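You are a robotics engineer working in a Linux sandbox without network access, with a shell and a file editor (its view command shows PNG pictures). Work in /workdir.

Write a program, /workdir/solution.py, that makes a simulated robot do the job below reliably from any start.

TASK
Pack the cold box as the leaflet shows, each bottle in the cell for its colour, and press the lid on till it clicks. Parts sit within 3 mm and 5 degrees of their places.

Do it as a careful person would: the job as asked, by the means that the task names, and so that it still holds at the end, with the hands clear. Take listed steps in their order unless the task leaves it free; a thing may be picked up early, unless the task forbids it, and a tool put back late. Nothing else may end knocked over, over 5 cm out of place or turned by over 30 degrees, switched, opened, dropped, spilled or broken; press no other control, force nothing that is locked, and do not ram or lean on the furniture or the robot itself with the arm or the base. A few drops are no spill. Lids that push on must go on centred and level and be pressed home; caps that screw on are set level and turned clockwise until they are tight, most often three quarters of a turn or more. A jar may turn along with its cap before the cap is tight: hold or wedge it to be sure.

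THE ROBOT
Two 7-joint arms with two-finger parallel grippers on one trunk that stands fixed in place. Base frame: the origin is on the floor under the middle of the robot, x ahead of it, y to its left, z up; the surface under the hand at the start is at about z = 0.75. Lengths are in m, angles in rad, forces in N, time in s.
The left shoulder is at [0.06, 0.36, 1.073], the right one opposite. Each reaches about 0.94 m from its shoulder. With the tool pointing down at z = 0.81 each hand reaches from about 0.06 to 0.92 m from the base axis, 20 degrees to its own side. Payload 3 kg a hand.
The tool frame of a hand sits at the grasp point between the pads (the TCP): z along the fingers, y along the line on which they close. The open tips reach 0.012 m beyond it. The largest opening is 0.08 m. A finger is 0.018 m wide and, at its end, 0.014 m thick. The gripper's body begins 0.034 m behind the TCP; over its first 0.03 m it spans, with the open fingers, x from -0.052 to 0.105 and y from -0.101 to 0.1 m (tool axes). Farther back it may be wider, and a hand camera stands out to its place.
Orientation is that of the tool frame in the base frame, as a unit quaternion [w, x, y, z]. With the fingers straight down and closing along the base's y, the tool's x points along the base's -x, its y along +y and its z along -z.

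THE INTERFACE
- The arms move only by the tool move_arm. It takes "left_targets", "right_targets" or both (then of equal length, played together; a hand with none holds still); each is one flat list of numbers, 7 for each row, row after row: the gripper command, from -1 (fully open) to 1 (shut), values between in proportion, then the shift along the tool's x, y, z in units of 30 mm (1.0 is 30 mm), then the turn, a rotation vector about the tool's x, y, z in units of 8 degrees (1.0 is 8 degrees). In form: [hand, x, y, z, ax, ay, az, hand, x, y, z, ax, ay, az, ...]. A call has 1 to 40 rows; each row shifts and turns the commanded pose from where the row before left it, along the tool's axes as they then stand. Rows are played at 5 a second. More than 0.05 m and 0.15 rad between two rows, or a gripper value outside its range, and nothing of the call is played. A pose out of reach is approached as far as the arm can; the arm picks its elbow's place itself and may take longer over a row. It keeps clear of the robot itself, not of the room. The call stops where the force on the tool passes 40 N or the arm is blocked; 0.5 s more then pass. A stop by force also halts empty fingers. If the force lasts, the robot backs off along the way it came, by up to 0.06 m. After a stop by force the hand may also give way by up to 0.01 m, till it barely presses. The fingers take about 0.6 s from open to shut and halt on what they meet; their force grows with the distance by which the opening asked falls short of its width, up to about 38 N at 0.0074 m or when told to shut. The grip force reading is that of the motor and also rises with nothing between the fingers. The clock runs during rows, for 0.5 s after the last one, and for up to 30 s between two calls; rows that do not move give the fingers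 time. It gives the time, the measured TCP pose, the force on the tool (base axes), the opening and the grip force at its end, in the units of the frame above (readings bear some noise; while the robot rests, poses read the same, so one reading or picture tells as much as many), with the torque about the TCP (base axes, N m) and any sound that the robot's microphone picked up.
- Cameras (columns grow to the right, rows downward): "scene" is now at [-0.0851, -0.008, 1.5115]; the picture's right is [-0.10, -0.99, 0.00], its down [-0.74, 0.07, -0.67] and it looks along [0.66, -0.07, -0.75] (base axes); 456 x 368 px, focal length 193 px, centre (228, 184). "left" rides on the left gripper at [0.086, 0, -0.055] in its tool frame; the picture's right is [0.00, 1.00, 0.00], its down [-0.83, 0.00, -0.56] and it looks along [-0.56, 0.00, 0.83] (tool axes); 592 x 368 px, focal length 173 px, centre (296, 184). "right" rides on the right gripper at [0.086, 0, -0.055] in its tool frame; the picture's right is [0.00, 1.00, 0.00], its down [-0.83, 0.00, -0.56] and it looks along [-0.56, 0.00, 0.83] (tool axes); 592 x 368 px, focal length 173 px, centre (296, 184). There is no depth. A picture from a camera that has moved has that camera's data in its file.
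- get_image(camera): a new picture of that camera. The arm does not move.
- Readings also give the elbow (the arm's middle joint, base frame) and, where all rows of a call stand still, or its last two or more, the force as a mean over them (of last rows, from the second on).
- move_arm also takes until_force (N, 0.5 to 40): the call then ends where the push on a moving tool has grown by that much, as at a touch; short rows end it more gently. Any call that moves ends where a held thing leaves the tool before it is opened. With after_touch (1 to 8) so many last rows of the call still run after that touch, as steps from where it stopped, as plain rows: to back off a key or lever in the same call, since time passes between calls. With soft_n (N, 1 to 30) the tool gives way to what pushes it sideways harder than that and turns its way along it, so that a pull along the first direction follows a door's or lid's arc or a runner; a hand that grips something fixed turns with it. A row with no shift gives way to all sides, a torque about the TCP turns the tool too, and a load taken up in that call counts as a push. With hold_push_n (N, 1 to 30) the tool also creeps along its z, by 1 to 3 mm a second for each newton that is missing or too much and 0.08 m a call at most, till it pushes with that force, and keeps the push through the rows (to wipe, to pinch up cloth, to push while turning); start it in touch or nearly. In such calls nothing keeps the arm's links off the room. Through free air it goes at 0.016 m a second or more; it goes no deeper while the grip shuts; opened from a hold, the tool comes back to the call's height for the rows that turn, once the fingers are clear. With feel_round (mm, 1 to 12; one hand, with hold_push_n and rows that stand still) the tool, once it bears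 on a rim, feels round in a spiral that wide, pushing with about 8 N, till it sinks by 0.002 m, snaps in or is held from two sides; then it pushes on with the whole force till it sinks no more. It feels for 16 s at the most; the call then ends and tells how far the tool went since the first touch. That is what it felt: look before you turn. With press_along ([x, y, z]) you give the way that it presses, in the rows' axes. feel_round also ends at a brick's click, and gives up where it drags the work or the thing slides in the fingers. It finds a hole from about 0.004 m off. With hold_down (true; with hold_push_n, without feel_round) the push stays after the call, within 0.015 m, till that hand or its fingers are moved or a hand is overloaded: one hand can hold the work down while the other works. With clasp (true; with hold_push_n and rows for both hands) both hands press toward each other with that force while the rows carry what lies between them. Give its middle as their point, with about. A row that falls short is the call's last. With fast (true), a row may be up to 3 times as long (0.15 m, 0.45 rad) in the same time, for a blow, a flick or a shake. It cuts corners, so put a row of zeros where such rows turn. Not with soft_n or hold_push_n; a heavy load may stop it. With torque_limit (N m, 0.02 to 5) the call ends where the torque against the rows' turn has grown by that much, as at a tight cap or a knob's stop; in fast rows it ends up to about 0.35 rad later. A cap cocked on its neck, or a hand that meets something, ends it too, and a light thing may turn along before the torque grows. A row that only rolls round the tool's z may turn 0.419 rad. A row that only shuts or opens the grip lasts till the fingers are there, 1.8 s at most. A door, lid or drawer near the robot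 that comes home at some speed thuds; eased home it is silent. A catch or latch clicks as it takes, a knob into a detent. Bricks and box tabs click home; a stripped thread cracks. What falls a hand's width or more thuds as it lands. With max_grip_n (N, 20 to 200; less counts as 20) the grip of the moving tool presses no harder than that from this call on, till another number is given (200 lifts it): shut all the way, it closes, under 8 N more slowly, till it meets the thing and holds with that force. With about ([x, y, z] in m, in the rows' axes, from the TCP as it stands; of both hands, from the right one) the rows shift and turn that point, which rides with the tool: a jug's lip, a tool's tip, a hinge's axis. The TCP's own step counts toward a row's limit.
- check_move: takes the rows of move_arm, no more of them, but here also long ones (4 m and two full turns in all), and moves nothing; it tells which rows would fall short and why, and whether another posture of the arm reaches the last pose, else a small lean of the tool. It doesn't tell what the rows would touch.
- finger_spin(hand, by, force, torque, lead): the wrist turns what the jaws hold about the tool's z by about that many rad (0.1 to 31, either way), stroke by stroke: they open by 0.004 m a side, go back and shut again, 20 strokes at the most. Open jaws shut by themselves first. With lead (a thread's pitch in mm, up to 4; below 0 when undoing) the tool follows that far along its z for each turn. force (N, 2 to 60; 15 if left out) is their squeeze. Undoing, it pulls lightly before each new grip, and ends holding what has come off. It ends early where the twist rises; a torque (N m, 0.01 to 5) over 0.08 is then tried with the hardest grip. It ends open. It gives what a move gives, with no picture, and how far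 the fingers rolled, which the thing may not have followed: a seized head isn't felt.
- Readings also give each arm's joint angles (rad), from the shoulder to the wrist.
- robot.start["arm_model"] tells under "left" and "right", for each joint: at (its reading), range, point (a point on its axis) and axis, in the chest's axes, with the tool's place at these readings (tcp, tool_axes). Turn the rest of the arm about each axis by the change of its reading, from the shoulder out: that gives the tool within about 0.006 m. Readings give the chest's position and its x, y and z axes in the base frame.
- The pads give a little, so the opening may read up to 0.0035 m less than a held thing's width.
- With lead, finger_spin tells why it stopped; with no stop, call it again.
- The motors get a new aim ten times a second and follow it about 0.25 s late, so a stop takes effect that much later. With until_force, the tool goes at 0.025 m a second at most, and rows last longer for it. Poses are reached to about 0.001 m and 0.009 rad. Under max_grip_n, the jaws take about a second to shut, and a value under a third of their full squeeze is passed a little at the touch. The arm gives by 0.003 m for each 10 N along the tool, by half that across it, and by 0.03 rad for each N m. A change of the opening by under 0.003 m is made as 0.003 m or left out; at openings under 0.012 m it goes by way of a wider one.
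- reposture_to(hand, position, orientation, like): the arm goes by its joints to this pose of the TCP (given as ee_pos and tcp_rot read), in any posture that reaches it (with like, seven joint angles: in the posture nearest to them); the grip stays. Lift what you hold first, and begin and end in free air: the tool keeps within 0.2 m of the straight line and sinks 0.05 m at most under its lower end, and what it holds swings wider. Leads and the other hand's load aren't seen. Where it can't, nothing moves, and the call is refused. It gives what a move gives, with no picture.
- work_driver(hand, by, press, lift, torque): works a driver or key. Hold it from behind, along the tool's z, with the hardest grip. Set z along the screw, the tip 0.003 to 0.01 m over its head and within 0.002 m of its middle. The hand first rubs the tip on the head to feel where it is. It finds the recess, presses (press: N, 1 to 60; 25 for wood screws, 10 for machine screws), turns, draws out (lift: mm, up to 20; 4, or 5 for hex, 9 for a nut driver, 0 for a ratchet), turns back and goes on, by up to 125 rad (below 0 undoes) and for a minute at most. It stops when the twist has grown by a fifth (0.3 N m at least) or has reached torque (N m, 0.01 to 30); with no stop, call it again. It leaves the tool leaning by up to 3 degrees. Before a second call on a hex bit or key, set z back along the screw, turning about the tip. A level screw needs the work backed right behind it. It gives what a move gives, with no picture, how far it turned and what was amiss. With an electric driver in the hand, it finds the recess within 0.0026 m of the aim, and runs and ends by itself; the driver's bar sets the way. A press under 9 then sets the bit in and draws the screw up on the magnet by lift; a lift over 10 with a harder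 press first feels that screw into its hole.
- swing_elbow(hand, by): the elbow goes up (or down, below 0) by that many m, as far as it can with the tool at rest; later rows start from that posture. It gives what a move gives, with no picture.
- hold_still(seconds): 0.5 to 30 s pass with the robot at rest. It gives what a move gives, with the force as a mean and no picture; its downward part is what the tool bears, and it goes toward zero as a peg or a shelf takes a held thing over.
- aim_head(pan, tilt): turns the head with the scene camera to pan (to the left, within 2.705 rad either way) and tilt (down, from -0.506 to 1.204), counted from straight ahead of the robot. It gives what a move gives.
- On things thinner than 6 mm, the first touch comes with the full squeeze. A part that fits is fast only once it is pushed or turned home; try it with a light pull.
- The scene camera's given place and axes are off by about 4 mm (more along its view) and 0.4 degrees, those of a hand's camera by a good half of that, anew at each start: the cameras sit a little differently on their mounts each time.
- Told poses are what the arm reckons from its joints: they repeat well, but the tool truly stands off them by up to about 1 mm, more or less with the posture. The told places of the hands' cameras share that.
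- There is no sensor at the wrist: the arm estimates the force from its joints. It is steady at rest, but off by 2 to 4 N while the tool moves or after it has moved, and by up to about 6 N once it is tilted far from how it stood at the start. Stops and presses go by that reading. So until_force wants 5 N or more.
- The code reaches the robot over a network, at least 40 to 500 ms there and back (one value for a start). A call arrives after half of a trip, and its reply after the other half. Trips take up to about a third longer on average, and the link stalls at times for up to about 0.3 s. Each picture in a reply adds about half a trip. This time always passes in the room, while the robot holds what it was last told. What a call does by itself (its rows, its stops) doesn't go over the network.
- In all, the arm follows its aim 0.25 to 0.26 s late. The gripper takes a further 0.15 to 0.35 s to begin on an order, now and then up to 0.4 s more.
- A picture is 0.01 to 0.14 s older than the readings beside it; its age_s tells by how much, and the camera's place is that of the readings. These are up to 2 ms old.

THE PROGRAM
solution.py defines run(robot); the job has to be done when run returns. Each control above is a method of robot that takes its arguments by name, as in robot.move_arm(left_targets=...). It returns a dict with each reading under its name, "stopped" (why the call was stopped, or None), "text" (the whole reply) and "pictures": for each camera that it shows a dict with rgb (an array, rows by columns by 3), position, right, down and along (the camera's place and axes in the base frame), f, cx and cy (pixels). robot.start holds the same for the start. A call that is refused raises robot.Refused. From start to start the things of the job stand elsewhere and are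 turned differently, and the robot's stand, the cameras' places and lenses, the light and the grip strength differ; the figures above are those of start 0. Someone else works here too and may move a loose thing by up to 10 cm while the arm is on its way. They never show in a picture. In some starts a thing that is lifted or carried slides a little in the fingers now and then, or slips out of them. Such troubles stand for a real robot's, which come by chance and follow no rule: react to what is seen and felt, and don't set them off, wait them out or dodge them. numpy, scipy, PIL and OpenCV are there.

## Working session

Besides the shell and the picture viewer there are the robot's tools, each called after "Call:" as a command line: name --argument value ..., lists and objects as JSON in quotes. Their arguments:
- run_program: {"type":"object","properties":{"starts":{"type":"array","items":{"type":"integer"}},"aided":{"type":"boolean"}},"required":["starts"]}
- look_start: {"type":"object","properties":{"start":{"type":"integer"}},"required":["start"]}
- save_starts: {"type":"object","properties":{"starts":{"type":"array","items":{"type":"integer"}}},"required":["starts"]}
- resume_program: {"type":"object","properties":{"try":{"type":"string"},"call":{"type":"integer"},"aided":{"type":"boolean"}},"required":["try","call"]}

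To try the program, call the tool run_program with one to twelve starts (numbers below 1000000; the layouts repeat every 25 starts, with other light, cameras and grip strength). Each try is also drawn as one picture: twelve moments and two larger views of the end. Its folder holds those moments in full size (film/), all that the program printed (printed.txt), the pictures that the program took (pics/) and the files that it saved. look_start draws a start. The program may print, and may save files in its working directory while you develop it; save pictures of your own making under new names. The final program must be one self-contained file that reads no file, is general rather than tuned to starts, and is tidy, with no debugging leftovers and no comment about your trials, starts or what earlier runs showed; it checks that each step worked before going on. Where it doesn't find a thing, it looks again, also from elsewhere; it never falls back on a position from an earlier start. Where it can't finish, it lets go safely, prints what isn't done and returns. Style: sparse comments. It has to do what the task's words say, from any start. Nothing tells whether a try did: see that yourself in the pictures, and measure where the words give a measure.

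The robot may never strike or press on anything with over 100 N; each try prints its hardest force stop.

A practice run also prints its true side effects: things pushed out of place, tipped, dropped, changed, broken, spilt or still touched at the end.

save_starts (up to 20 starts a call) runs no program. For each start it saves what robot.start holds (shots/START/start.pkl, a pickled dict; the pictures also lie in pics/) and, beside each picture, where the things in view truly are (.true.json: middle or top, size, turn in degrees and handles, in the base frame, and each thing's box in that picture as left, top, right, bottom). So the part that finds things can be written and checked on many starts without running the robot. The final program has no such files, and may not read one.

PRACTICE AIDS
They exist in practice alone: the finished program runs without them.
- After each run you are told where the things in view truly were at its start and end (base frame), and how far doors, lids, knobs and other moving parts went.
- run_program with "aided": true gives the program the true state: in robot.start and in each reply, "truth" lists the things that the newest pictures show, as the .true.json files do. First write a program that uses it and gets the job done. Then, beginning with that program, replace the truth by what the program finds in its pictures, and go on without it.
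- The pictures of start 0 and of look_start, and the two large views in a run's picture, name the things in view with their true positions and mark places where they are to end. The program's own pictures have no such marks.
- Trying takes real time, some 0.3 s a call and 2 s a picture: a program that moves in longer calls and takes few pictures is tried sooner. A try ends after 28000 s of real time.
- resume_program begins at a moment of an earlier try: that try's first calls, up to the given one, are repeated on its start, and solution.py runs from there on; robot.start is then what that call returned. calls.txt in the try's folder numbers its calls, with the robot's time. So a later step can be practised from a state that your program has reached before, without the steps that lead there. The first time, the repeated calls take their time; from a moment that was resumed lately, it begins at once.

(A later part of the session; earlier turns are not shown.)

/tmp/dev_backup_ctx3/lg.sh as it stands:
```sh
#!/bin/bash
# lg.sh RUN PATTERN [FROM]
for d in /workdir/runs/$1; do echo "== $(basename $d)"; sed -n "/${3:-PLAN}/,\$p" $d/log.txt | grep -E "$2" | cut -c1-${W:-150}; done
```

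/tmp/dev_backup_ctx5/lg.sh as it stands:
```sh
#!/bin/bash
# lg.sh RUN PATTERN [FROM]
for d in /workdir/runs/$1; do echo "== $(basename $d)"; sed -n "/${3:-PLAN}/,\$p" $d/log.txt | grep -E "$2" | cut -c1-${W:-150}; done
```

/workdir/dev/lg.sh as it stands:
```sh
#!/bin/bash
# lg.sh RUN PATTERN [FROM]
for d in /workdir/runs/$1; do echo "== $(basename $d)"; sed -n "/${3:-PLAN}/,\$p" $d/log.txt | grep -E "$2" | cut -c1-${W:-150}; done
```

Call:
run_program --starts '[25,27,28,29,32,33,34,36,37,38,39,35]' --aided true

```text
start 25: the program ran to its end; ended at 698 s after 336 calls; force stops 2, the hardest at 40 N; side effects: none; picture: runs/033_start25/film.png
truly, at the start (base frame, m): long divider middle [0.672, 0.148, 0.787], turned -135.0 degrees; short divider middle [0.679, 0.233, 0.787], turned -135.0 degrees; short divider middle [0.587, 0.142, 0.787], turned -135.0 degrees; ice pack middle [0.469, -0.023, 0.802], turned -135.0 degrees; ice pack middle [0.412, -0.08, 0.802], turned -135.0 degrees; pink yoghurt bottle middle [0.531, -0.285, 0.805], turned 46.0 degrees; yellow yoghurt bottle middle [0.392, -0.272, 0.771], turned -47.0 degrees; green yoghurt bottle middle [0.621, -0.109, 0.805], turned -3.0 degrees; yellow yoghurt bottle middle [0.62, -0.269, 0.796], turned -132.0 degrees; green yoghurt bottle middle [0.417, -0.336, 0.796], turned 30.0 degrees; pink yoghurt bottle middle [0.518, -0.129, 0.805], turned -135.0 degrees; temperature logger middle [0.54, 0.033, 0.803], turned -135.0 degrees; cold box lid middle [0.953, 0.33, 0.795], turned 4.0 degrees; cold box leaflet middle [0.659, -0.373, 0.883], turned -135.0 degrees; packing board middle [0.695, 0.083, 0.767], turned -135.0 degrees; cold box middle [0.739, 0.039, 0.801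], turned -135.0 degrees
truly, at the end (base frame, m): cold box lid middle [0.74, 0.039, 0.869], turned 45.0 degrees; cold box leaflet middle [0.659, -0.373, 0.883], turned -135.0 degrees
The box is packed and shut.

start 27: the program ran to its end; ended at 820 s after 394 calls; force stops 0; side effects: none; picture: runs/033_start27/film.png
truly, at the start (base frame, m): long divider middle [0.743, 0.148, 0.787], turned -135.0 degrees; short divider middle [0.749, 0.233, 0.787], turned -135.0 degrees; short divider middle [0.658, 0.142, 0.787], turned -135.0 degrees; ice pack middle [0.54, -0.023, 0.802], turned -135.0 degrees; ice pack middle [0.483, -0.08, 0.802], turned -135.0 degrees; pink yoghurt bottle middle [0.667, -0.201, 0.805], turned 78.0 degrees; yellow yoghurt bottle middle [0.586, -0.136, 0.805], turned -133.0 degrees; green yoghurt bottle middle [0.408, -0.087, 0.805], turned 170.0 degrees; yellow yoghurt bottle middle [0.734, -0.148, 0.805], turned 36.0 degrees; green yoghurt bottle middle [0.599, -0.274, 0.805], turned -135.0 degrees; pink yoghurt bottle middle [0.624, -0.059, 0.805], turned 39.0 degrees; temperature logger middle [0.61, 0.033, 0.803], turned -135.0 degrees; cold box lid middle [0.964, 0.318, 0.795], turned -95.0 degrees; cold box leaflet middle [0.736, -0.375, 0.883], turned -135.0 degrees
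truly, at the end (base frame, m): cold box lid middle [0.809, 0.038, 0.869], turned -135.0 degrees
Trying again: the left hand did not get through (stopped in row 5 (left hand): the held thing left the tool; the commanded pose is now the measured one).
Trying again: the right hand did not get through (stopped in row 20 (right hand): the held thing left the tool; the commanded pose is now the measured one).
The box is packed and shut.

start 28: the program ran to its end; ended at 617 s after 303 calls; force stops 0; side effects: none; picture: runs/033_start28/film.png
truly, at the start (base frame, m): long divider middle [0.672, 0.148, 0.787], turned -135.0 degrees; short divider middle [0.679, 0.233, 0.787], turned -135.0 degrees; short divider middle [0.587, 0.142, 0.787], turned -135.0 degrees; ice pack middle [0.469, -0.023, 0.802], turned -135.0 degrees; ice pack middle [0.412, -0.08, 0.802], turned -135.0 degrees; pink yoghurt bottle middle [0.638, -0.247, 0.795], turned -43.0 degrees; yellow yoghurt bottle middle [0.408, -0.177, 0.805], turned -59.0 degrees; green yoghurt bottle middle [0.571, -0.076, 0.805], turned -135.0 degrees; yellow yoghurt bottle middle [0.636, -0.142, 0.805], turned -9.0 degrees; green yoghurt bottle middle [0.432, -0.332, 0.796], turned 59.0 degrees; pink yoghurt bottle middle [0.348, -0.116, 0.805], turned -117.0 degrees; temperature logger middle [0.54, 0.033, 0.803], turned -135.0 degrees; cold box lid middle [0.937, 0.337, 0.795], turned 32.0 degrees; cold box leaflet middle [0.659, -0.373, 0.883], turned -135.0 degrees; packing board middle [0.695, 0.083, 0.767], turned -135.0 degrees; cold box middle [0.739, 0.039, 0.801], turned -135.0 degrees
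truly, at the end (base frame, m): cold box lid middle [0.74, 0.039, 0.869], turned 45.0 degrees; cold box leaflet middle [0.659, -0.373, 0.883], turned -135.0 degrees
The box is packed and shut.

start 29: the program ran to its end; ended at 677 s after 308 calls; force stops 0; side effects: none; picture: runs/033_start29/film.png
truly, at the start (base frame, m): long divider middle [0.371, 0.53, 0.787], turned -90.0 degrees; short divider middle [0.315, 0.595, 0.787], turned -90.0 degrees; short divider middle [0.315, 0.465, 0.787], turned -90.0 degrees; ice pack middle [0.348, 0.265, 0.802], turned -90.0 degrees; ice pack middle [0.348, 0.185, 0.802], turned -90.0 degrees; pink yoghurt bottle middle [0.569, 0.236, 0.805], turned 55.0 degrees; yellow yoghurt bottle middle [0.455, 0.043, 0.771], turned 178.0 degrees; green yoghurt bottle middle [0.397, 0.047, 0.771], turned 2.0 degrees; yellow yoghurt bottle middle [0.536, 0.3, 0.805], turned -90.0 degrees; green yoghurt bottle middle [0.544, 0.042, 0.771], turned -1.0 degrees; pink yoghurt bottle middle [0.289, 0.125, 0.805], turned 95.0 degrees; temperature logger middle [0.358, 0.355, 0.803], turned -90.0 degrees; cold box lid middle [0.447, 0.816, 0.795], turned 171.0 degrees; cold box leaflet middle [0.73, 0.152, 0.883], turned -90.0 degrees; cold box middle [0.495, 0.5, 0.801], turned -90.0 degrees; packing board middle [0.433, 0.5, 0.767], turned -90.0 degrees
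truly, at the end (base frame, m): cold box lid middle [0.496, 0.5, 0.869], turned -90.0 degrees; cold box middle [0.496, 0.5, 0.801], turned -90.0 degrees; packing board middle [0.433, 0.5, 0.767], turned -90.0 degrees; woven sack middle [0.792, 0.605, 1.122]
Trying again: no room for the fingers at the green bottle.
The box is packed and shut.

start 32: the program ran to its end; ended at 547 s after 286 calls; force stops 0; side effects: none; picture: runs/033_start32/film.png
truly, at the start (base frame, m): long divider middle [0.672, 0.077, 0.787], turned -135.0 degrees; short divider middle [0.679, 0.163, 0.787], turned -135.0 degrees; short divider middle [0.587, 0.071, 0.787], turned -135.0 degrees; ice pack middle [0.469, -0.094, 0.802], turned -135.0 degrees; ice pack middle [0.412, -0.151, 0.802], turned -135.0 degrees; pink yoghurt bottle middle [0.612, -0.278, 0.805], turned 122.0 degrees; yellow yoghurt bottle middle [0.587, -0.014, 0.805], turned 33.0 degrees; green yoghurt bottle middle [0.568, -0.122, 0.805], turned -29.0 degrees; yellow yoghurt bottle middle [0.46, -0.436, 0.796], turned -153.0 degrees; green yoghurt bottle middle [0.546, -0.317, 0.805], turned -102.0 degrees; pink yoghurt bottle middle [0.482, -0.012, 0.805], turned 46.0 degrees; temperature logger middle [0.54, -0.037, 0.803], turned -135.0 degrees; cold box lid middle [0.931, 0.252, 0.795], turned -20.0 degrees; cold box leaflet middle [0.67, -0.46, 0.883], turned -136.0 degrees; cold box middle [0.739, -0.032, 0.801], turned -135.0 degrees; packing board middle [0.695, 0.012, 0.767], turned -135.0 degrees
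truly, at the end (base frame, m): cold box lid middle [0.739, -0.033, 0.869], turned 45.0 degrees; cold box leaflet middle [0.67, -0.46, 0.883], turned -136.0 degrees
The box is packed and shut.

start 33: the program ran to its end; ended at 953 s after 429 calls; force stops 1, the hardest at 40 N; side effects: none; picture: runs/033_start33/film.png
truly, at the start (base frame, m): long divider middle [0.672, 0.148, 0.787], turned -135.0 degrees; short divider middle [0.679, 0.233, 0.787], turned -135.0 degrees; short divider middle [0.587, 0.142, 0.787], turned -135.0 degrees; ice pack middle [0.469, -0.023, 0.802], turned -135.0 degrees; ice pack middle [0.412, -0.08, 0.802], turned -135.0 degrees; pink yoghurt bottle middle [0.524, -0.261, 0.805], turned 16.0 degrees; yellow yoghurt bottle middle [0.369, -0.252, 0.771], turned -46.0 degrees; green yoghurt bottle middle [0.495, -0.123, 0.805], turned 65.0 degrees; yellow yoghurt bottle middle [0.686, -0.197, 0.794], turned -31.0 degrees; green yoghurt bottle middle [0.46, -0.306, 0.796], turned -145.0 degrees; pink yoghurt bottle middle [0.552, -0.19, 0.805], turned 151.0 degrees; temperature logger middle [0.54, 0.033, 0.803], turned -135.0 degrees; cold box lid middle [0.904, 0.325, 0.795], turned 5.0 degrees; cold box leaflet middle [0.659, -0.374, 0.883], turned -135.0 degrees; packing board middle [0.695, 0.083, 0.767], turned -135.0 degrees; cold box middle [0.739, 0.039, 0.801], turned -135.0 degrees
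truly, at the end (base frame, m): cold box lid middle [0.739, 0.038, 0.869], turned 45.0 degrees; cold box leaflet middle [0.661, -0.374, 0.883], turned -136.0 degrees
Trying again: the left hand did not get through (stopped in row 8 (left hand): the held thing left the tool; the commanded pose is now the measured one).
Trying again: the right hand did not get through (stopped in row 1 (right hand): the held thing left the tool; the commanded pose is now the measured one).
Trying again: the fingers did not get down to the yellow bottle.
Trying again: the yellow bottle did not come up.
Trying again: no grip on the yellow bottle.
The box is packed and shut.

start 34: the program ran to its end; ended at 797 s after 368 calls; force stops 0; side effects: none; picture: runs/033_start34/film.png
truly, at the start (base frame, m): long divider middle [0.672, 0.148, 0.787], turned -135.0 degrees; short divider middle [0.679, 0.233, 0.787], turned -135.0 degrees; short divider middle [0.587, 0.141, 0.787], turned -135.0 degrees; ice pack middle [0.469, -0.023, 0.802], turned -135.0 degrees; ice pack middle [0.412, -0.08, 0.802], turned -135.0 degrees; pink yoghurt bottle middle [0.573, -0.185, 0.805], turned -135.0 degrees; yellow yoghurt bottle middle [0.357, -0.24, 0.771], turned -46.0 degrees; green yoghurt bottle middle [0.359, -0.126, 0.805], turned 82.0 degrees; yellow yoghurt bottle middle [0.626, -0.132, 0.805], turned -135.0 degrees; green yoghurt bottle middle [0.481, -0.305, 0.796], turned -81.0 degrees; pink yoghurt bottle middle [0.535, -0.102, 0.805], turned -34.0 degrees; temperature logger middle [0.54, 0.033, 0.803], turned -135.0 degrees; cold box lid middle [0.892, 0.325, 0.795], turned -160.0 degrees; cold box leaflet middle [0.659, -0.373, 0.883], turned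 -135.0 degrees; packing board middle [0.695, 0.083, 0.767], turned -135.0 degrees; cold box middle [0.739, 0.039, 0.801], turned -135.0 degrees
truly, at the end (base frame, m): cold box lid middle [0.739, 0.038, 0.869], turned -135.0 degrees; cold box leaflet middle [0.659, -0.373, 0.883], turned -135.0 degrees
Trying again: the green bottle did not come up.
Trying again: the left hand did not get through (stopped in row 5 (left hand): the held thing left the tool; the commanded pose is now the measured one).
Trying again: no free way for the yellow bottle.
The box is packed and shut.

start 36: the program ran to its end; ended at 835 s after 341 calls; force stops 0; side effects: none; picture: runs/033_start36/film.png
truly, at the start (base frame, m): long divider middle [0.708, 0.113, 0.787], turned -135.0 degrees; short divider middle [0.714, 0.198, 0.787], turned -135.0 degrees; short divider middle [0.622, 0.106, 0.787], turned -135.0 degrees; ice pack middle [0.504, -0.059, 0.802], turned -135.0 degrees; ice pack middle [0.448, -0.115, 0.802], turned -135.0 degrees; pink yoghurt bottle middle [0.605, -0.247, 0.805], turned -172.0 degrees; yellow yoghurt bottle middle [0.366, -0.137, 0.805], turned -17.0 degrees; green yoghurt bottle middle [0.6, -0.126, 0.805], turned -33.0 degrees; yellow yoghurt bottle middle [0.662, -0.167, 0.805], turned -135.0 degrees; green yoghurt bottle middle [0.532, -0.353, 0.796], turned -70.0 degrees; pink yoghurt bottle middle [0.566, -0.18, 0.805], turned 130.0 degrees; temperature logger middle [0.575, -0.002, 0.803], turned -135.0 degrees; cold box lid middle [0.955, 0.274, 0.795], turned 66.0 degrees; cold box leaflet middle [0.694, -0.408, 0.883], turned -135.0 degrees; packing board middle [0.73, 0.048, 0.767], turned -135.0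 degrees; cold box middle [0.774, 0.004, 0.801], turned -135.0 degrees
truly, at the end (base frame, m): cold box lid middle [0.776, 0.004, 0.869], turned 45.0 degrees; cold box leaflet middle [0.694, -0.408, 0.883], turned -135.0 degrees
Trying again: the ice pack did not come up.
The box is packed and shut.

start 37: the program ran to its end; ended at 641 s after 285 calls; force stops 0; side effects: none; picture: runs/033_start37/film.png
truly, at the start (base frame, m): long divider middle [0.672, 0.218, 0.787], turned -135.0 degrees; short divider middle [0.679, 0.304, 0.787], turned -135.0 degrees; short divider middle [0.587, 0.212, 0.787], turned -135.0 degrees; ice pack middle [0.469, 0.047, 0.802], turned -135.0 degrees; ice pack middle [0.412, -0.009, 0.802], turned -135.0 degrees; pink yoghurt bottle middle [0.601, -0.139, 0.805], turned 2.0 degrees; yellow yoghurt bottle middle [0.435, -0.117, 0.805], turned -62.0 degrees; green yoghurt bottle middle [0.525, -0.055, 0.805], turned -27.0 degrees; yellow yoghurt bottle middle [0.642, -0.062, 0.805], turned 12.0 degrees; green yoghurt bottle middle [0.515, -0.186, 0.805], turned -103.0 degrees; pink yoghurt bottle middle [0.353, -0.029, 0.805], turned 143.0 degrees; temperature logger middle [0.54, 0.104, 0.803], turned -135.0 degrees; cold box lid middle [0.909, 0.378, 0.795], turned -33.0 degrees; cold box leaflet middle [0.656, -0.3, 0.883], turned -135.0 degrees; packing board middle [0.695, 0.153, 0.767], turned -135.0 degrees; cold box middle [0.739, 0.11, 0.801], turned -135.0 degrees
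truly, at the end (base frame, m): cold box lid middle [0.738, 0.109, 0.869], turned 45.0 degrees
The box is packed and shut.

start 38: the program ran to its end; ended at 733 s after 324 calls; force stops 0; side effects: none; picture: runs/033_start38/film.png
truly, at the start (base frame, m): long divider middle [0.708, 0.042, 0.787], turned -135.0 degrees; short divider middle [0.714, 0.127, 0.787], turned -135.0 degrees; short divider middle [0.622, 0.035, 0.787], turned -135.0 degrees; ice pack middle [0.504, -0.129, 0.802], turned -135.0 degrees; ice pack middle [0.448, -0.186, 0.802], turned -135.0 degrees; pink yoghurt bottle middle [0.609, -0.291, 0.805], turned -135.0 degrees; yellow yoghurt bottle middle [0.472, -0.308, 0.805], turned 32.0 degrees; green yoghurt bottle middle [0.602, -0.147, 0.805], turned 59.0 degrees; yellow yoghurt bottle middle [0.694, -0.245, 0.805], turned -88.0 degrees; green yoghurt bottle middle [0.605, -0.435, 0.789], turned 19.0 degrees; pink yoghurt bottle middle [0.569, -0.223, 0.805], turned -158.0 degrees; temperature logger middle [0.575, -0.073, 0.803], turned -135.0 degrees; cold box lid middle [0.89, 0.25, 0.795], turned 44.0 degrees; packing board middle [0.73, -0.023, 0.767], turned -135.0 degrees; cold box middle [0.774, -0.067, 0.801], turned -135.0 degrees; cold box leaflet middle [0.709, -0.499, 0.883], turned -136.0 degrees
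truly, at the end (base frame, m): ice pack middle [0.7, -0.143, 0.818], turned -135.0 degrees; ice pack middle [0.851, 0.008, 0.818], turned 45.0 degrees; yellow yoghurt bottle middle [0.795, -0.01, 0.821], turned 62.0 degrees; green yoghurt bottle middle [0.76, -0.05, 0.821], turned 120.0 degrees; pink yoghurt bottle middle [0.723, -0.086, 0.821], turned -173.0 degrees; cold box lid middle [0.776, -0.067, 0.869], turned 45.0 degrees; cold box leaflet middle [0.709, -0.499, 0.883], turned -136.0 degrees
The box is packed and shut.

start 39: the program ran to its end; ended at 746 s after 341 calls; force stops 0; side effects: none; picture: runs/033_start39/film.png
truly, at the start (base frame, m): long divider middle [0.708, 0.042, 0.787], turned -135.0 degrees; short divider middle [0.714, 0.127, 0.787], turned -135.0 degrees; short divider middle [0.622, 0.035, 0.787], turned -135.0 degrees; ice pack middle [0.504, -0.129, 0.802], turned -135.0 degrees; ice pack middle [0.448, -0.186, 0.802], turned -135.0 degrees; pink yoghurt bottle middle [0.609, -0.291, 0.805], turned -135.0 degrees; yellow yoghurt bottle middle [0.389, -0.338, 0.771], turned -45.0 degrees; green yoghurt bottle middle [0.614, -0.17, 0.805], turned -99.0 degrees; yellow yoghurt bottle middle [0.682, -0.228, 0.805], turned -132.0 degrees; green yoghurt bottle middle [0.54, -0.37, 0.805], turned 138.0 degrees; pink yoghurt bottle middle [0.509, -0.253, 0.805], turned 126.0 degrees; temperature logger middle [0.575, -0.073, 0.803], turned -135.0 degrees; cold box lid middle [0.948, 0.177, 0.795], turned -12.0 degrees; cold box leaflet middle [0.724, -0.51, 0.883], turned -137.0 degrees; cold box middle [0.774, -0.067, 0.801], turned -135.0 degrees; packing board middle [0.73, -0.023, 0.767], turned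 -135.0 degrees
truly, at the end (base frame, m): cold box lid middle [0.776, -0.067, 0.869], turned -135.0 degrees; cold box leaflet middle [0.724, -0.51, 0.883], turned -137.0 degrees
Trying again: no room for the fingers at the yellow bottle.
The box is packed and shut.

start 35: the program ran to its end; ended at 629 s after 291 calls; force stops 0; side effects: none; picture: runs/033_start35/film.png
truly, at the start (base frame, m): long divider middle [0.521, 0.18, 0.787], turned -90.0 degrees; short divider middle [0.465, 0.245, 0.787], turned -90.0 degrees; short divider middle [0.465, 0.115, 0.787], turned -90.0 degrees; ice pack middle [0.498, -0.085, 0.802], turned -90.0 degrees; ice pack middle [0.498, -0.165, 0.802], turned -90.0 degrees; pink yoghurt bottle middle [0.686, -0.125, 0.805], turned -90.0 degrees; yellow yoghurt bottle middle [0.455, -0.319, 0.771], turned -179.0 degrees; green yoghurt bottle middle [0.608, -0.05, 0.805], turned -90.0 degrees; yellow yoghurt bottle middle [0.686, -0.05, 0.805], turned -90.0 degrees; green yoghurt bottle middle [0.701, -0.33, 0.796], turned 42.0 degrees; pink yoghurt bottle middle [0.661, -0.209, 0.805], turned -179.0 degrees; temperature logger middle [0.508, 0.005, 0.803], turned -90.0 degrees; cold box lid middle [0.639, 0.458, 0.795], turned 104.0 degrees; cold box leaflet middle [0.861, -0.201, 0.883], turned -89.0 degrees; cold box middle [0.645, 0.15, 0.801], turned -90.0 degrees; woven sack middle [0.942, 0.255, 1.122]
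truly, at the end (base frame, m): cold box lid middle [0.646, 0.151, 0.869], turned 90.0 degrees
The box is packed and shut.
```

```bash
cd /workdir/dev; W=200 ./lg.sh '033*' 'TROUBLE|STOP|CRASH|press|slope|check lid|STRAIGHT|REACH|DESC|SCOOP|fallen' 'board'
```

```text
== 033_start25
554.0 #253 v63 DESC [1.0 -1.9 -0.9 0.9 1.9 5.0] [1.6 0.8 1.8] None
644.5 #312 v79 STOP stopped in row 2 (left hand): the force on the tool passed its limit at 40 N (the readings are from after the stop); the commanded pose is now the measured one
662.7 #320 v81 slope -31.4 [-1.9 0.6 4.9]
681.6 #329 v83 slope -1.12 [0.3 0.4 2.0]
686.9 #330 v83 STOP stopped in row 23 (left hand): the force on the tool passed its limit at 40 N (the readings are from after the stop); the commanded pose is now the measured one
686.9 #330 v83 press [-2.6 2.4 6.1] snap
694.4 #335 v85 check lid 0.967 498 [0.4 1.6 0.8 1.9 2.8 3.4] [0.2 0.2 0.2 1.1 1.1 0.8] 1
== 033_start27
363.7 #170 v45 STOP stopped in row 5 (left hand): the held thing left the tool; the commanded pose is now the measured one
363.7 #170 v45 TROUBLE the left hand did not get through (stopped in row 5 (left hand): the held thing left the tool; the commanded pose is now the measured one)
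475.2 #228 v61 STOP stopped in row 20 (right hand): the held thing left the tool; the commanded pose is now the measured one
475.2 #228 v61 TROUBLE the right hand did not get through (stopped in row 20 (right hand): the held thing left the tool; the commanded pose is now the measured one)
538.7 #263 v72 STRAIGHTENED right [-5.8 -5.2 -0.1 25.8 -0.1 10.8 0.1]
547.3 #267 v73 DESC [-1.7 2.3 -0.1 0.3 -2.3 4.5] [-0.4 2.2 -0.5] None
800.9 #387 v104 slope 10.2 [0.0 0.2 5.7]
807.6 #388 v104 press [0.8 8.3 32.8] snap
816.0 #393 v106 check lid 0.918 551 [-1.1 -0.7 1.0 1.5 -1.1 -1.8] [0.3 0.2 0.2 0.9 0.8 0.8] 1
== 033_start28
394.1 #193 v52 STRAIGHTENED left [-5.8 -5.2 -0.2 25.8 -0.1 10.8 0.1]
434.0 #213 v57 DESC [-0.6 1.5 -1.5 2.5 -7.1 -2.1] [-0.2 0.9 0.4] None
536.2 #259 v68 DESC [2.0 -2.9 0.2 -0.6 -3.6 0.5] [1.7 0.0 -0.3] None
599.3 #296 v78 slope -5.85 [0.6 -0.3 2.1]
604.5 #297 v78 press [-1.7 1.4 4.2] snap
612.3 #302 v80 check lid 0.965 490 [0.1 0.4 0.5 2.6 3.8 0.5] [0.2 0.2 0.2 1.2 1.1 0.8] 1
== 033_start29
405.7 #184 v50 TROUBLE no room for the fingers at the green bottle
484.1 #216 v61 STRAIGHTENED left [-5.9 -5.2 -0.1 25.8 -0.1 10.8 0.0]
662.4 #301 v81 slope 0.0505 [-0.1 -0.4 2.4]
667.2 #302 v81 press [0.8 0.8 4.2] snap
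674.7 #307 v83 check lid 0.886 460 [-0.0 -0.9 1.0 -2.6 -1.9 0.1] [0.3 0.2 0.2 1.3 1.0 0.8] 1
== 033_start32
529.5 #279 v74 slope -2.01 [-1.2 0.5 2.8]
535.6 #280 v74 press [-3.5 2.2 1.8] snap
542.8 #285 v76 check lid 0.886 552 [-0.5 -1.3 1.2 -2.9 0.1 -3.9] [0.3 0.2 0.2 1.1 0.9 0.7] 1
== 033_start33
373.8 #168 v45 STOP stopped in row 8 (left hand): the held thing left the tool; the commanded pose is now the measured one
373.8 #168 v45 TROUBLE the left hand did not get through (stopped in row 8 (left hand): the held thing left the tool; the commanded pose is now the measured one)
503.5 #220 v59 DESC [0.1 0.5 -2.3 -3.9 1.0 -1.5] [-0.3 0.5 0.3] None
542.0 #240 v64 STOP stopped in row 1 (right hand): the held thing left the tool; the commanded pose is now the measured one
542.0 #240 v64 TROUBLE the right hand did not get through (stopped in row 1 (right hand): the held thing left the tool; the commanded pose is now the measured one)
615.8 #275 v75 STRAIGHTENED right [-5.9 -5.2 -0.1 25.8 -0.1 10.8 0.1]
631.2 #280 v76 DESC [5.1 -2.1 -4.8 -2.7 2.0 -2.1] [-1.4 0.5 1.8] stopped in row 10 (left hand): the force on the tool changed by as much as was asked; the commanded pose now lies on the row's line, as
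632.8 #282 v77 TROUBLE the fingers did not get down to the yellow bottle
691.4 #305 v85 STOP stopped in row 4 (right hand): the held thing left the tool; the commanded pose is now the measured one
691.4 #305 v85 TROUBLE the yellow bottle did not come up
722.8 #323 v92 TROUBLE no grip on the yellow bottle
802.9 #351 v101 STRAIGHTENED right [-5.9 -5.2 -0.1 25.9 -0.0 10.8 0.1]
812.4 #355 v102 DESC [1.1 -1.8 -1.0 3.4 -2.7 -3.7] [-0.8 -1.7 -1.2] None
914.5 #414 v118 STOP stopped in row 1 (left hand): the force on the tool passed its limit at 40 N (the readings are from after the stop); the commanded pose is now the measured one
933.8 #422 v120 slope 7.09 [0.4 -0.3 3.1]
940.2 #423 v120 press [-3.4 1.9 2.6] snap
948.4 #428 v122 check lid 0.886 542 [-0.6 -1.1 1.0 -5.9 -4.5 -2.2] [0.3 0.2 0.2 1.0 1.0 0.8] 1
== 033_start34
346.0 #153 v43 DESC [1.2 -0.4 2.1 2.5 -1.6 1.0] [0.1 -1.1 1.6] None
446.1 #204 v56 STOP stopped in row 4 (left hand): the held thing left the tool; the commanded pose is now the measured one
446.1 #204 v56 TROUBLE the green bottle did not come up
524.4 #244 v68 STOP stopped in row 5 (left hand): the held thing left the tool; the commanded pose is now the measured one
524.4 #244 v68 TROUBLE the left hand did not get through (stopped in row 5 (left hand): the held thing left the tool; the commanded pose is now the measured one)
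553.9 #262 v75 TROUBLE no free way for the yellow bottle
778.4 #361 v102 slope 0.645 [0.1 0.8 2.4]
784.6 #362 v102 press [0.7 2.7 0.2] snap
792.6 #367 v104 check lid 0.901 539 [-0.6 -0.2 0.6 -1.0 -1.9 -1.3] [0.3 0.2 0.2 1.1 0.9 0.8] 1
== 033_start35
566.4 #260 v68 STRAIGHTENED right [-5.9 -5.2 -0.1 25.8 -0.0 10.8 0.0]
611.1 #284 v74 slope 10.1 [-0.5 -0.7 5.4]
617.4 #285 v74 press [-4.6 -0.1 1.4] snap
624.9 #290 v76 check lid 0.892 487 [0.7 0.4 1.0 1.0 2.8 -2.2] [0.3 0.2 0.2 1.2 1.0 0.8] 1
== 033_start36
192.6 #79 v24 STRAIGHTENED left [-5.9 -5.2 -0.1 25.8 -0.1 10.8 0.0]
282.2 #113 v32 STOP stopped in row 4 (left hand): the held thing left the tool; the commanded pose is now the measured one
282.2 #113 v32 TROUBLE the ice pack did not come up
564.6 #229 v62 DESC [-0.1 1.0 -1.7 4.3 0.4 -0.5] [1.9 0.6 0.9] None
814.3 #334 v87 slope 3.32 [-0.3 -0.1 3.3]
821.2 #335 v87 press [1.3 -1.3 2.3] snap
829.7 #340 v89 check lid 0.905 492 [0.7 -0.1 0.5 -12.2 -2.5 -3.1] [0.3 0.2 0.2 1.1 1.0 0.8] 1
== 033_start37
 40.0 #19 v7 STRAIGHTENED right [-5.9 -5.2 -0.1 25.8 -0.0 10.8 0.0]
351.9 #148 v41 DESC [-0.0 0.0 2.0 2.3 4.4 1.2] [-0.5 -1.5 2.2] None
621.4 #278 v75 slope -1.4 [-0.9 0.3 3.4]
627.8 #279 v75 press [-0.9 0.7 3.2] snap
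636.3 #284 v77 check lid 0.958 545 [0.0 -0.7 1.0 -0.5 -0.3 -3.2] [0.3 0.2 0.2 1.0 0.9 0.7] 1
== 033_start38
476.8 #212 v57 DESC [0.4 -3.9 -1.6 5.3 -0.0 -4.4] [0.2 -0.1 1.9] None
547.9 #239 v63 STRAIGHTENED right [-5.9 -5.2 -0.1 25.8 -0.1 10.8 0.0]
628.3 #276 v73 DESC [2.2 -0.4 -0.1 -0.2 1.1 -2.5] [-0.1 0.7 0.9] None
662.2 #291 v75 STRAIGHTENED left [-5.9 -5.3 -0.1 25.8 -0.0 10.8 0.0]
712.6 #317 v81 slope 3.29 [0.0 -0.2 3.2]
719.9 #318 v81 press [-3.6 -1.5 2.6] snap
727.7 #323 v83 check lid 0.854 480 [1.8 -0.9 1.0 -10.3 -1.8 -0.2] [0.3 0.2 0.2 1.1 1.0 0.8] 1
== 033_start39
278.1 #125 v35 STRAIGHTENED left [-5.8 -5.2 -0.2 25.9 -0.1 10.8 0.1]
450.9 #210 v57 TROUBLE no room for the fingers at the yellow bottle
464.0 #212 v57 STRAIGHTENED right [-5.9 -5.2 -0.1 25.8 -0.1 10.8 0.0]
641.8 #293 v80 DESC [-0.3 -0.9 1.9 1.1 5.1 -1.8] [-1.7 -0.5 -0.6] None
678.1 #308 v82 STRAIGHTENED left [-5.9 -5.2 -0.1 25.8 -0.1 10.8 0.0]
728.0 #334 v88 slope -2.41 [-0.2 0.3 3.2]
733.7 #335 v88 press [-0.7 0.2 2.4] snap
740.7 #340 v90 check lid 0.876 498 [0.4 -0.7 0.4 -1.6 -0.9 -2.7] [0.3 0.2 0.2 1.2 1.0 0.8] 1
```

View /workdir/runs/033_start38/film.png

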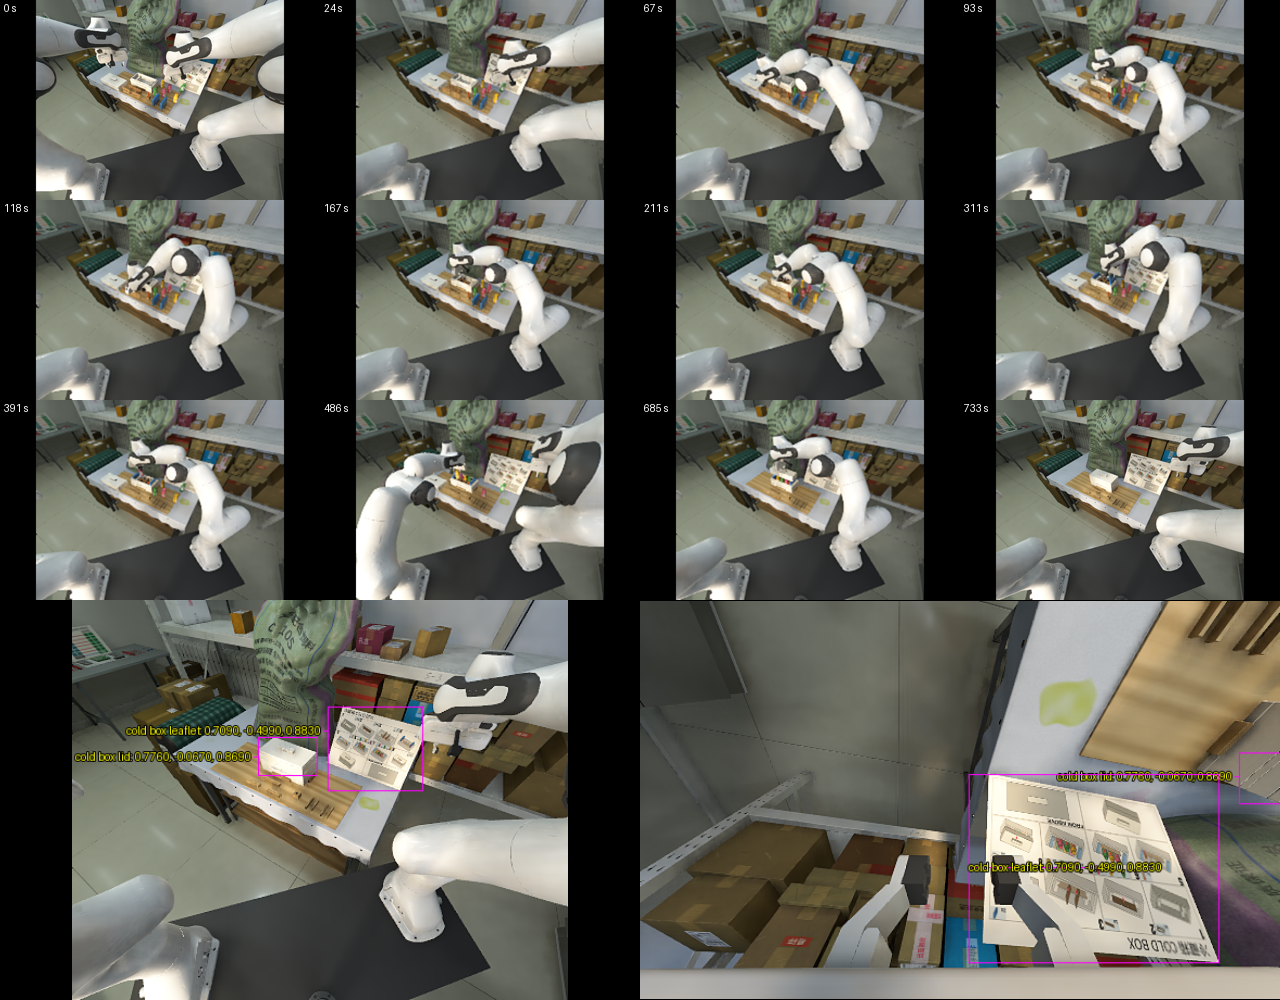

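```bash
cd /workdir/runs; sed -n '/PLAN lid/,$p' 033_start25/log.txt | cut -c1-190 | head -24; grep -n -E '^ *(309|310|311|312|313) ' 033_start25/calls.txt | cut -c1-220; echo; sed -n '/PLAN lid/,$p' 033_start33/log.txt | cut -c1-190 | head -12;  grep -n -E '^ *(411|412|413|414|415) ' 033_start33/calls.txt | cut -c1-220
```

```text
617.4 #295 v75 PLAN lid left [15.0 0.0 68.0] lean -30 skew 180 drop 0 cost 2.25 from [-356.7 -54.2 0.3] tilt 0.214 to [-0.7 -1.2 73.7]
627.7 #301 v78 refit lid [97.0 95.5] 488 [-0.3 -0.4 -0.2 0.6 -2.0 -0.2] 324 324 1
633.5 #304 v78 shut 15.5 33.1 [15.0 0.5 67.2]
643.1 #311 v79 gauge 0.482 217 [1.3 -1.6 -0.5 5.8 -2.6 6.9] 6.4 far 28.9 [-4.1 -0.0 14.0 1.2 9.8 1.1] 14.4
644.5 #312 v79 STOP stopped in row 2 (left hand): the force on the tool passed its limit at 40 N (the readings are from after the stop); the commanded pose is now the measured one
644.5 #312 v79 KEY stops so far 1, the hardest at 40 N
644.5 #313 v80 gauge 0.547 214 [0.2 -1.1 -1.6 4.9 -7.9 2.4] 25.9 far 129 [0.7 -0.4 -15.0 -1.7 2.9 1.6] 24.4
644.5 #313 v80    true [4.2 0.0 16.0] tilt 0 span 0 boxerr [-0.6 -0.1 -0.1 3.9 -0.0 0.5]
662.7 #319 v80 down [0.3 0.4 2.2] [2.4 4.7 2.9] True
662.7 #320 v81 gauge 0.891 216 [0.8 0.1 1.9 0.1 44.0 -3.1] 119 far 137 [3.1 0.1 2.0 0.4 43.8 -2.8] 25.5
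662.7 #320 v81 slope -31.4 [-1.9 0.6 4.9]
662.7 #320 v81    true [2.1 0.7 4.0] tilt 2 span 8 boxerr [-0.6 -0.1 -0.1 3.9 -0.0 0.5]
663.8 #322 v82 gauge 0.811 216 [0.8 -0.0 1.9 2.8 37.0 -6.0] 102 far 135 [4.7 0.1 1.8 1.1 43.4 -2.2] 25.5
663.8 #322 v82    true [1.4 0.0 26.0] tilt 0 span 2 boxerr [-0.6 -0.1 -0.1 3.9 -0.0 0.5]
681.6 #328 v82 down [0.1 0.5 2.2] [-0.2 -2.1 7.8] False
681.6 #329 v83 gauge 0.947 202 [-0.0 -0.1 -0.2 -0.4 -2.4 -1.2] 135 far 136 [-0.0 -0.0 -0.2 -0.6 -2.5 -1.1] 25.5
681.6 #329 v83 slope -1.12 [0.3 0.4 2.0]
681.6 #329 v83    true [-1.4 0.0 1.0] tilt 0 span 2 boxerr [-0.6 -0.1 -0.1 3.9 -0.0 0.5]
686.9 #330 v83 STOP stopped in row 23 (left hand): the force on the tool passed its limit at 40 N (the readings are from after the stop); the commanded pose is now the measured one
686.9 #330 v83 KEY heard snap
686.9 #330 v83 SOUND heard snap
686.9 #330 v83 press [-2.6 2.4 6.1] snap
694.4 #335 v85 check lid 0.967 498 [0.4 1.6 0.8 1.9 2.8 3.4] [0.2 0.2 0.2 1.1 1.1 0.8] 1
694.4 #335 v85    true [-0.0 0.0 -0.0] tilt 0 span 0 boxerr [-0.6 -1.5 -0.1 3.9 -0.0 0.5]
309:309 642.0 s hold_still
310:310 643.1 s hold_still
311:311 643.1 s get_image
312:312 644.5 s move_arm
313:313 644.6 s get_image

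886.3 #397 v114 PLAN lid left [0.0 0.0 68.0] lean 20 skew 0 drop 0 cost 0.927 from [-319.1 -85.2 0.9] tilt 0.24 to [-0.3 0.6 73.9]
896.0 #403 v117 refit lid [92.6 90.8] 634 [0.5 0.1 -0.2 3.8 -2.5 -1.2] 370 370 1
902.4 #406 v117 shut 15.9 29.1 [-0.0 -0.4 69.2]
912.9 #413 v118 gauge 0.4 194 [-0.2 -0.9 1.5 -1.7 9.6 -3.2] 1.05 far 6.34 [2.3 0.1 2.4 -0.9 6.2 1.3] 14.5
914.5 #414 v118 STOP stopped in row 1 (left hand): the force on the tool passed its limit at 40 N (the readings are from after the stop); the commanded pose is now the measured one
914.5 #414 v118 KEY stops so far 1, the hardest at 40 N
914.5 #415 v119 gauge 0.519 180 [0.6 0.2 1.6 3.6 23.8 5.0] 17.5 far 112 [1.2 -0.1 -5.5 2.5 -15.3 -1.8] 23.5
914.5 #415 v119    true [-1.4 0.0 27.0] tilt 1 span 5 boxerr [0.4 0.2 -0.3 -1.2 0.4 -1.7]
933.8 #421 v119 down [-0.5 -0.3 2.6] [0.4 1.3 0.1] True
933.8 #422 v120 gauge 0.887 200 [-0.1 0.2 0.5 -1.9 -13.2 3.9] 112 far 114 [-1.2 0.2 0.6 -2.4 -13.2 4.2] 25.3
933.8 #422 v120 slope 7.09 [0.4 -0.3 3.1]
933.8 #422 v120    true [-0.7 -0.7 2.0] tilt 0 span 1 boxerr [-1.1 0.2 -0.3 -1.2 0.4 -1.7]
411:411 911.6 s hold_still
412:412 912.9 s hold_still
413:413 913.1 s get_image
414:414 914.5 s move_arm
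415:415 914.8 s get_image
```

```bash
cd /workdir/runs; awk '$1>535 && $1<900' 033_start33/log.txt | grep -v -E 'steady|true|gauge' | cut -c1-190
```

```text
539.6 #238 v64 shut 29.2 28.8 [-0.9 1.6 87.3]
542.0 #240 v64 STOP stopped in row 1 (right hand): the held thing left the tool; the commanded pose is now the measured one
542.0 #240 v64 TROUBLE the right hand did not get through (stopped in row 1 (right hand): the held thing left the tool; the commanded pose is now the measured one)
570.0 #258 v71 bottle pink 0.835 0.885 [364.3 60.2 45.8] 0.441
570.0 #258 v71 bottle green 0.804 0.873 [441.3 47.2 36.8] 0.345
570.0 #258 v71 bottle green 0.756 0.829 [286.0 -70.4 45.6] 0.411
570.0 #258 v71 bottle yellow 0.486 0.759 [203.6 130.2 33.6] 49.5
570.0 #258 v71 PLAN green bottle right [0.0 0.0 86.5] lean 0 skew 165 drop 0 cost 0.00553 from [286.3 -70.1 -0.4] tilt 0.411 to [50.8 25.1 15.9]
577.3 #260 v72 refit green bottle [76.6] 106 [0.2 0.0 0.1 -0.8 -4.2 0.0] 47.5 47.8 0.903
583.3 #263 v72 shut 29.2 28.8 [-0.8 -0.4 86.2]
596.6 #270 v74 down [-0.5 -0.4 1.5] [-1.6 0.3 1.7] True
599.7 #273 v75 check green bottle 0.788 103 [-0.3 -0.3 0.8 -0.7 41.2 -0.0] [0.8 0.3 1.4 3.1 9.9 10.0] 1
599.7 #273 v75 STAGE yellow bottle left [6.9 0.0 87.6] lean -81 skew -165 drop 0 cost 5.01 from [204.3 95.3 3.7] tilt 49.5 to [280.0 -90.0 0.0]
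615.8 #275 v75 STRAIGHTENED right [-5.9 -5.2 -0.1 25.8 -0.1 10.8 0.1]
626.7 #278 v76 refit yellow bottle [87.3] 96 [-1.6 -0.7 -1.2 17.9 7.3 -0.0] 44.6 45.9 1
631.2 #280 v76 DESC [5.1 -2.1 -4.8 -2.7 2.0 -2.1] [-1.4 0.5 1.8] stopped in row 10 (left hand): the force on the tool changed by as much as was asked; the commanded pose now lies on the row'
632.8 #282 v77 TROUBLE the fingers did not get down to the yellow bottle
664.6 #298 v84 bottle pink 0.835 0.869 [364.1 59.9 46.0] 0.123
664.6 #298 v84 bottle green 0.781 0.852 [441.6 46.8 36.7] 0.552
664.6 #298 v84 bottle yellow 0.536 0.772 [203.8 130.4 33.6] 50.6
664.6 #298 v84 STAGE yellow bottle right [7.0 0.0 86.5] lean -90 skew -165 drop 0 cost 5.36 from [204.0 94.8 4.4] tilt 50.6 to [280.0 -20.0 0.0]
683.9 #301 v85 refit yellow bottle [87.7] 104 [-1.5 -0.7 -1.5 -1.8 -1.9 -0.0] 53.8 54.4 1
689.9 #304 v85 shut 29 29.5 [6.6 -0.5 85.9]
691.4 #305 v85 STOP stopped in row 4 (right hand): the held thing left the tool; the commanded pose is now the measured one
691.4 #305 v85 TROUBLE the yellow bottle did not come up
722.8 #323 v92 bottle pink 0.827 0.888 [364.2 60.0 45.9] 0.0565
722.8 #323 v92 bottle green 0.786 0.84 [441.6 46.8 36.8] 0.471
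722.8 #323 v92 bottle yellow 0.582 0.73 [198.1 137.8 35.1] 46.3
722.8 #323 v92 TROUBLE no grip on the yellow bottle
752.1 #337 v99 bottle pink 0.858 0.894 [364.0 60.1 45.7] 0.228
752.1 #337 v99 bottle green 0.84 0.834 [441.8 47.0 36.5] 0.751
752.1 #337 v99 bottle yellow 0.616 0.747 [197.9 137.5 35.3] 45.4
752.1 #337 v99 STAGE yellow bottle right [7.0 0.0 86.5] lean -90 skew 180 drop 0 cost 5.26 from [201.3 104.9 3.0] tilt 45.4 to [280.0 -20.0 0.0]
770.9 #339 v100 refit yellow bottle [83.1] 102 [-1.7 -0.6 -1.1 6.8 -16.4 -0.0] 46.4 46.5 1
777.0 #342 v100 shut 29 28.4 [6.5 0.5 86.1]
788.7 #347 v101 set -1.57 [2.8 -3.5 3.3]
792.0 #349 v101 PLAN yellow bottle left [0.0 0.0 86.5] lean 0 skew -165 drop 0 cost 0.000355 from [280.0 -20.0 0.0] tilt 0.0282 to [-50.8 -27.1 16.1]
802.9 #351 v101 STRAIGHTENED right [-5.9 -5.2 -0.1 25.9 -0.0 10.8 0.1]
807.5 #353 v102 refit yellow bottle [82.8] 109 [-0.7 1.5 0.0 -6.1 -4.9 -0.0] 50.4 52.2 1
812.4 #355 v102 DESC [1.1 -1.8 -1.0 3.4 -2.7 -3.7] [-0.8 -1.7 -1.2] None
814.5 #357 v103 shut 29.2 28.7 [-1.3 -1.5 87.2]
828.1 #364 v105 down [0.0 -1.3 -0.4] [-1.2 -0.8 2.0] False
831.2 #367 v106 check yellow bottle 0.814 84 [0.5 -1.1 0.5 -11.8 -10.2 -0.0] [0.8 0.3 1.3 5.2 12.4 10.0] 1
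831.2 #367 v106 PLAN green bottle left [0.0 0.0 86.5] lean 0 skew 75 drop 0 cost 0.0107 from [442.4 47.1 -9.5] tilt 0.751 to [-0.5 -26.6 16.3]
835.6 #369 v107 refit green bottle [78.7] 110 [-0.8 0.3 0.3 -10.8 1.2 0.0] 46.6 45.2 1
841.4 #372 v107 shut 29.2 28.9 [0.1 -0.9 86.7]
856.0 #379 v109 down [-0.3 -1.0 0.6] [-1.2 -0.2 -0.3] True
859.1 #382 v110 check green bottle 0.669 81 [0.6 0.1 2.1 2.3 -23.6 0.0] [0.8 0.4 1.4 6.1 15.7 10.0] 1
859.1 #382 v110 PLAN pink bottle left [0.0 0.0 86.5] lean 0 skew 75 drop 0 cost 0.0101 from [364.2 60.1 -0.3] tilt 0.228 to [50.7 -25.9 15.9]
863.0 #384 v111 refit pink bottle [84.2] 110 [0.1 0.1 0.2 -10.2 -1.3 0.0] 55.5 54.8 1
868.9 #387 v111 shut 29.2 29.1 [-0.6 -0.7 86.9]
883.0 #394 v113 down [0.8 -1.4 0.6] [0.2 -1.8 -0.1] True
886.3 #397 v114 check pink bottle 0.621 75 [0.7 -0.3 3.2 -4.0 -11.0 0.0] [0.8 0.4 1.4 6.4 14.6 10.0] 1
886.3 #397 v114 PLAN lid left [0.0 0.0 68.0] lean 20 skew 0 drop 0 cost 0.927 from [-319.1 -85.2 0.9] tilt 0.24 to [-0.3 0.6 73.9]
896.0 #403 v117 refit lid [92.6 90.8] 634 [0.5 0.1 -0.2 3.8 -2.5 -1.2] 370 370 1
```

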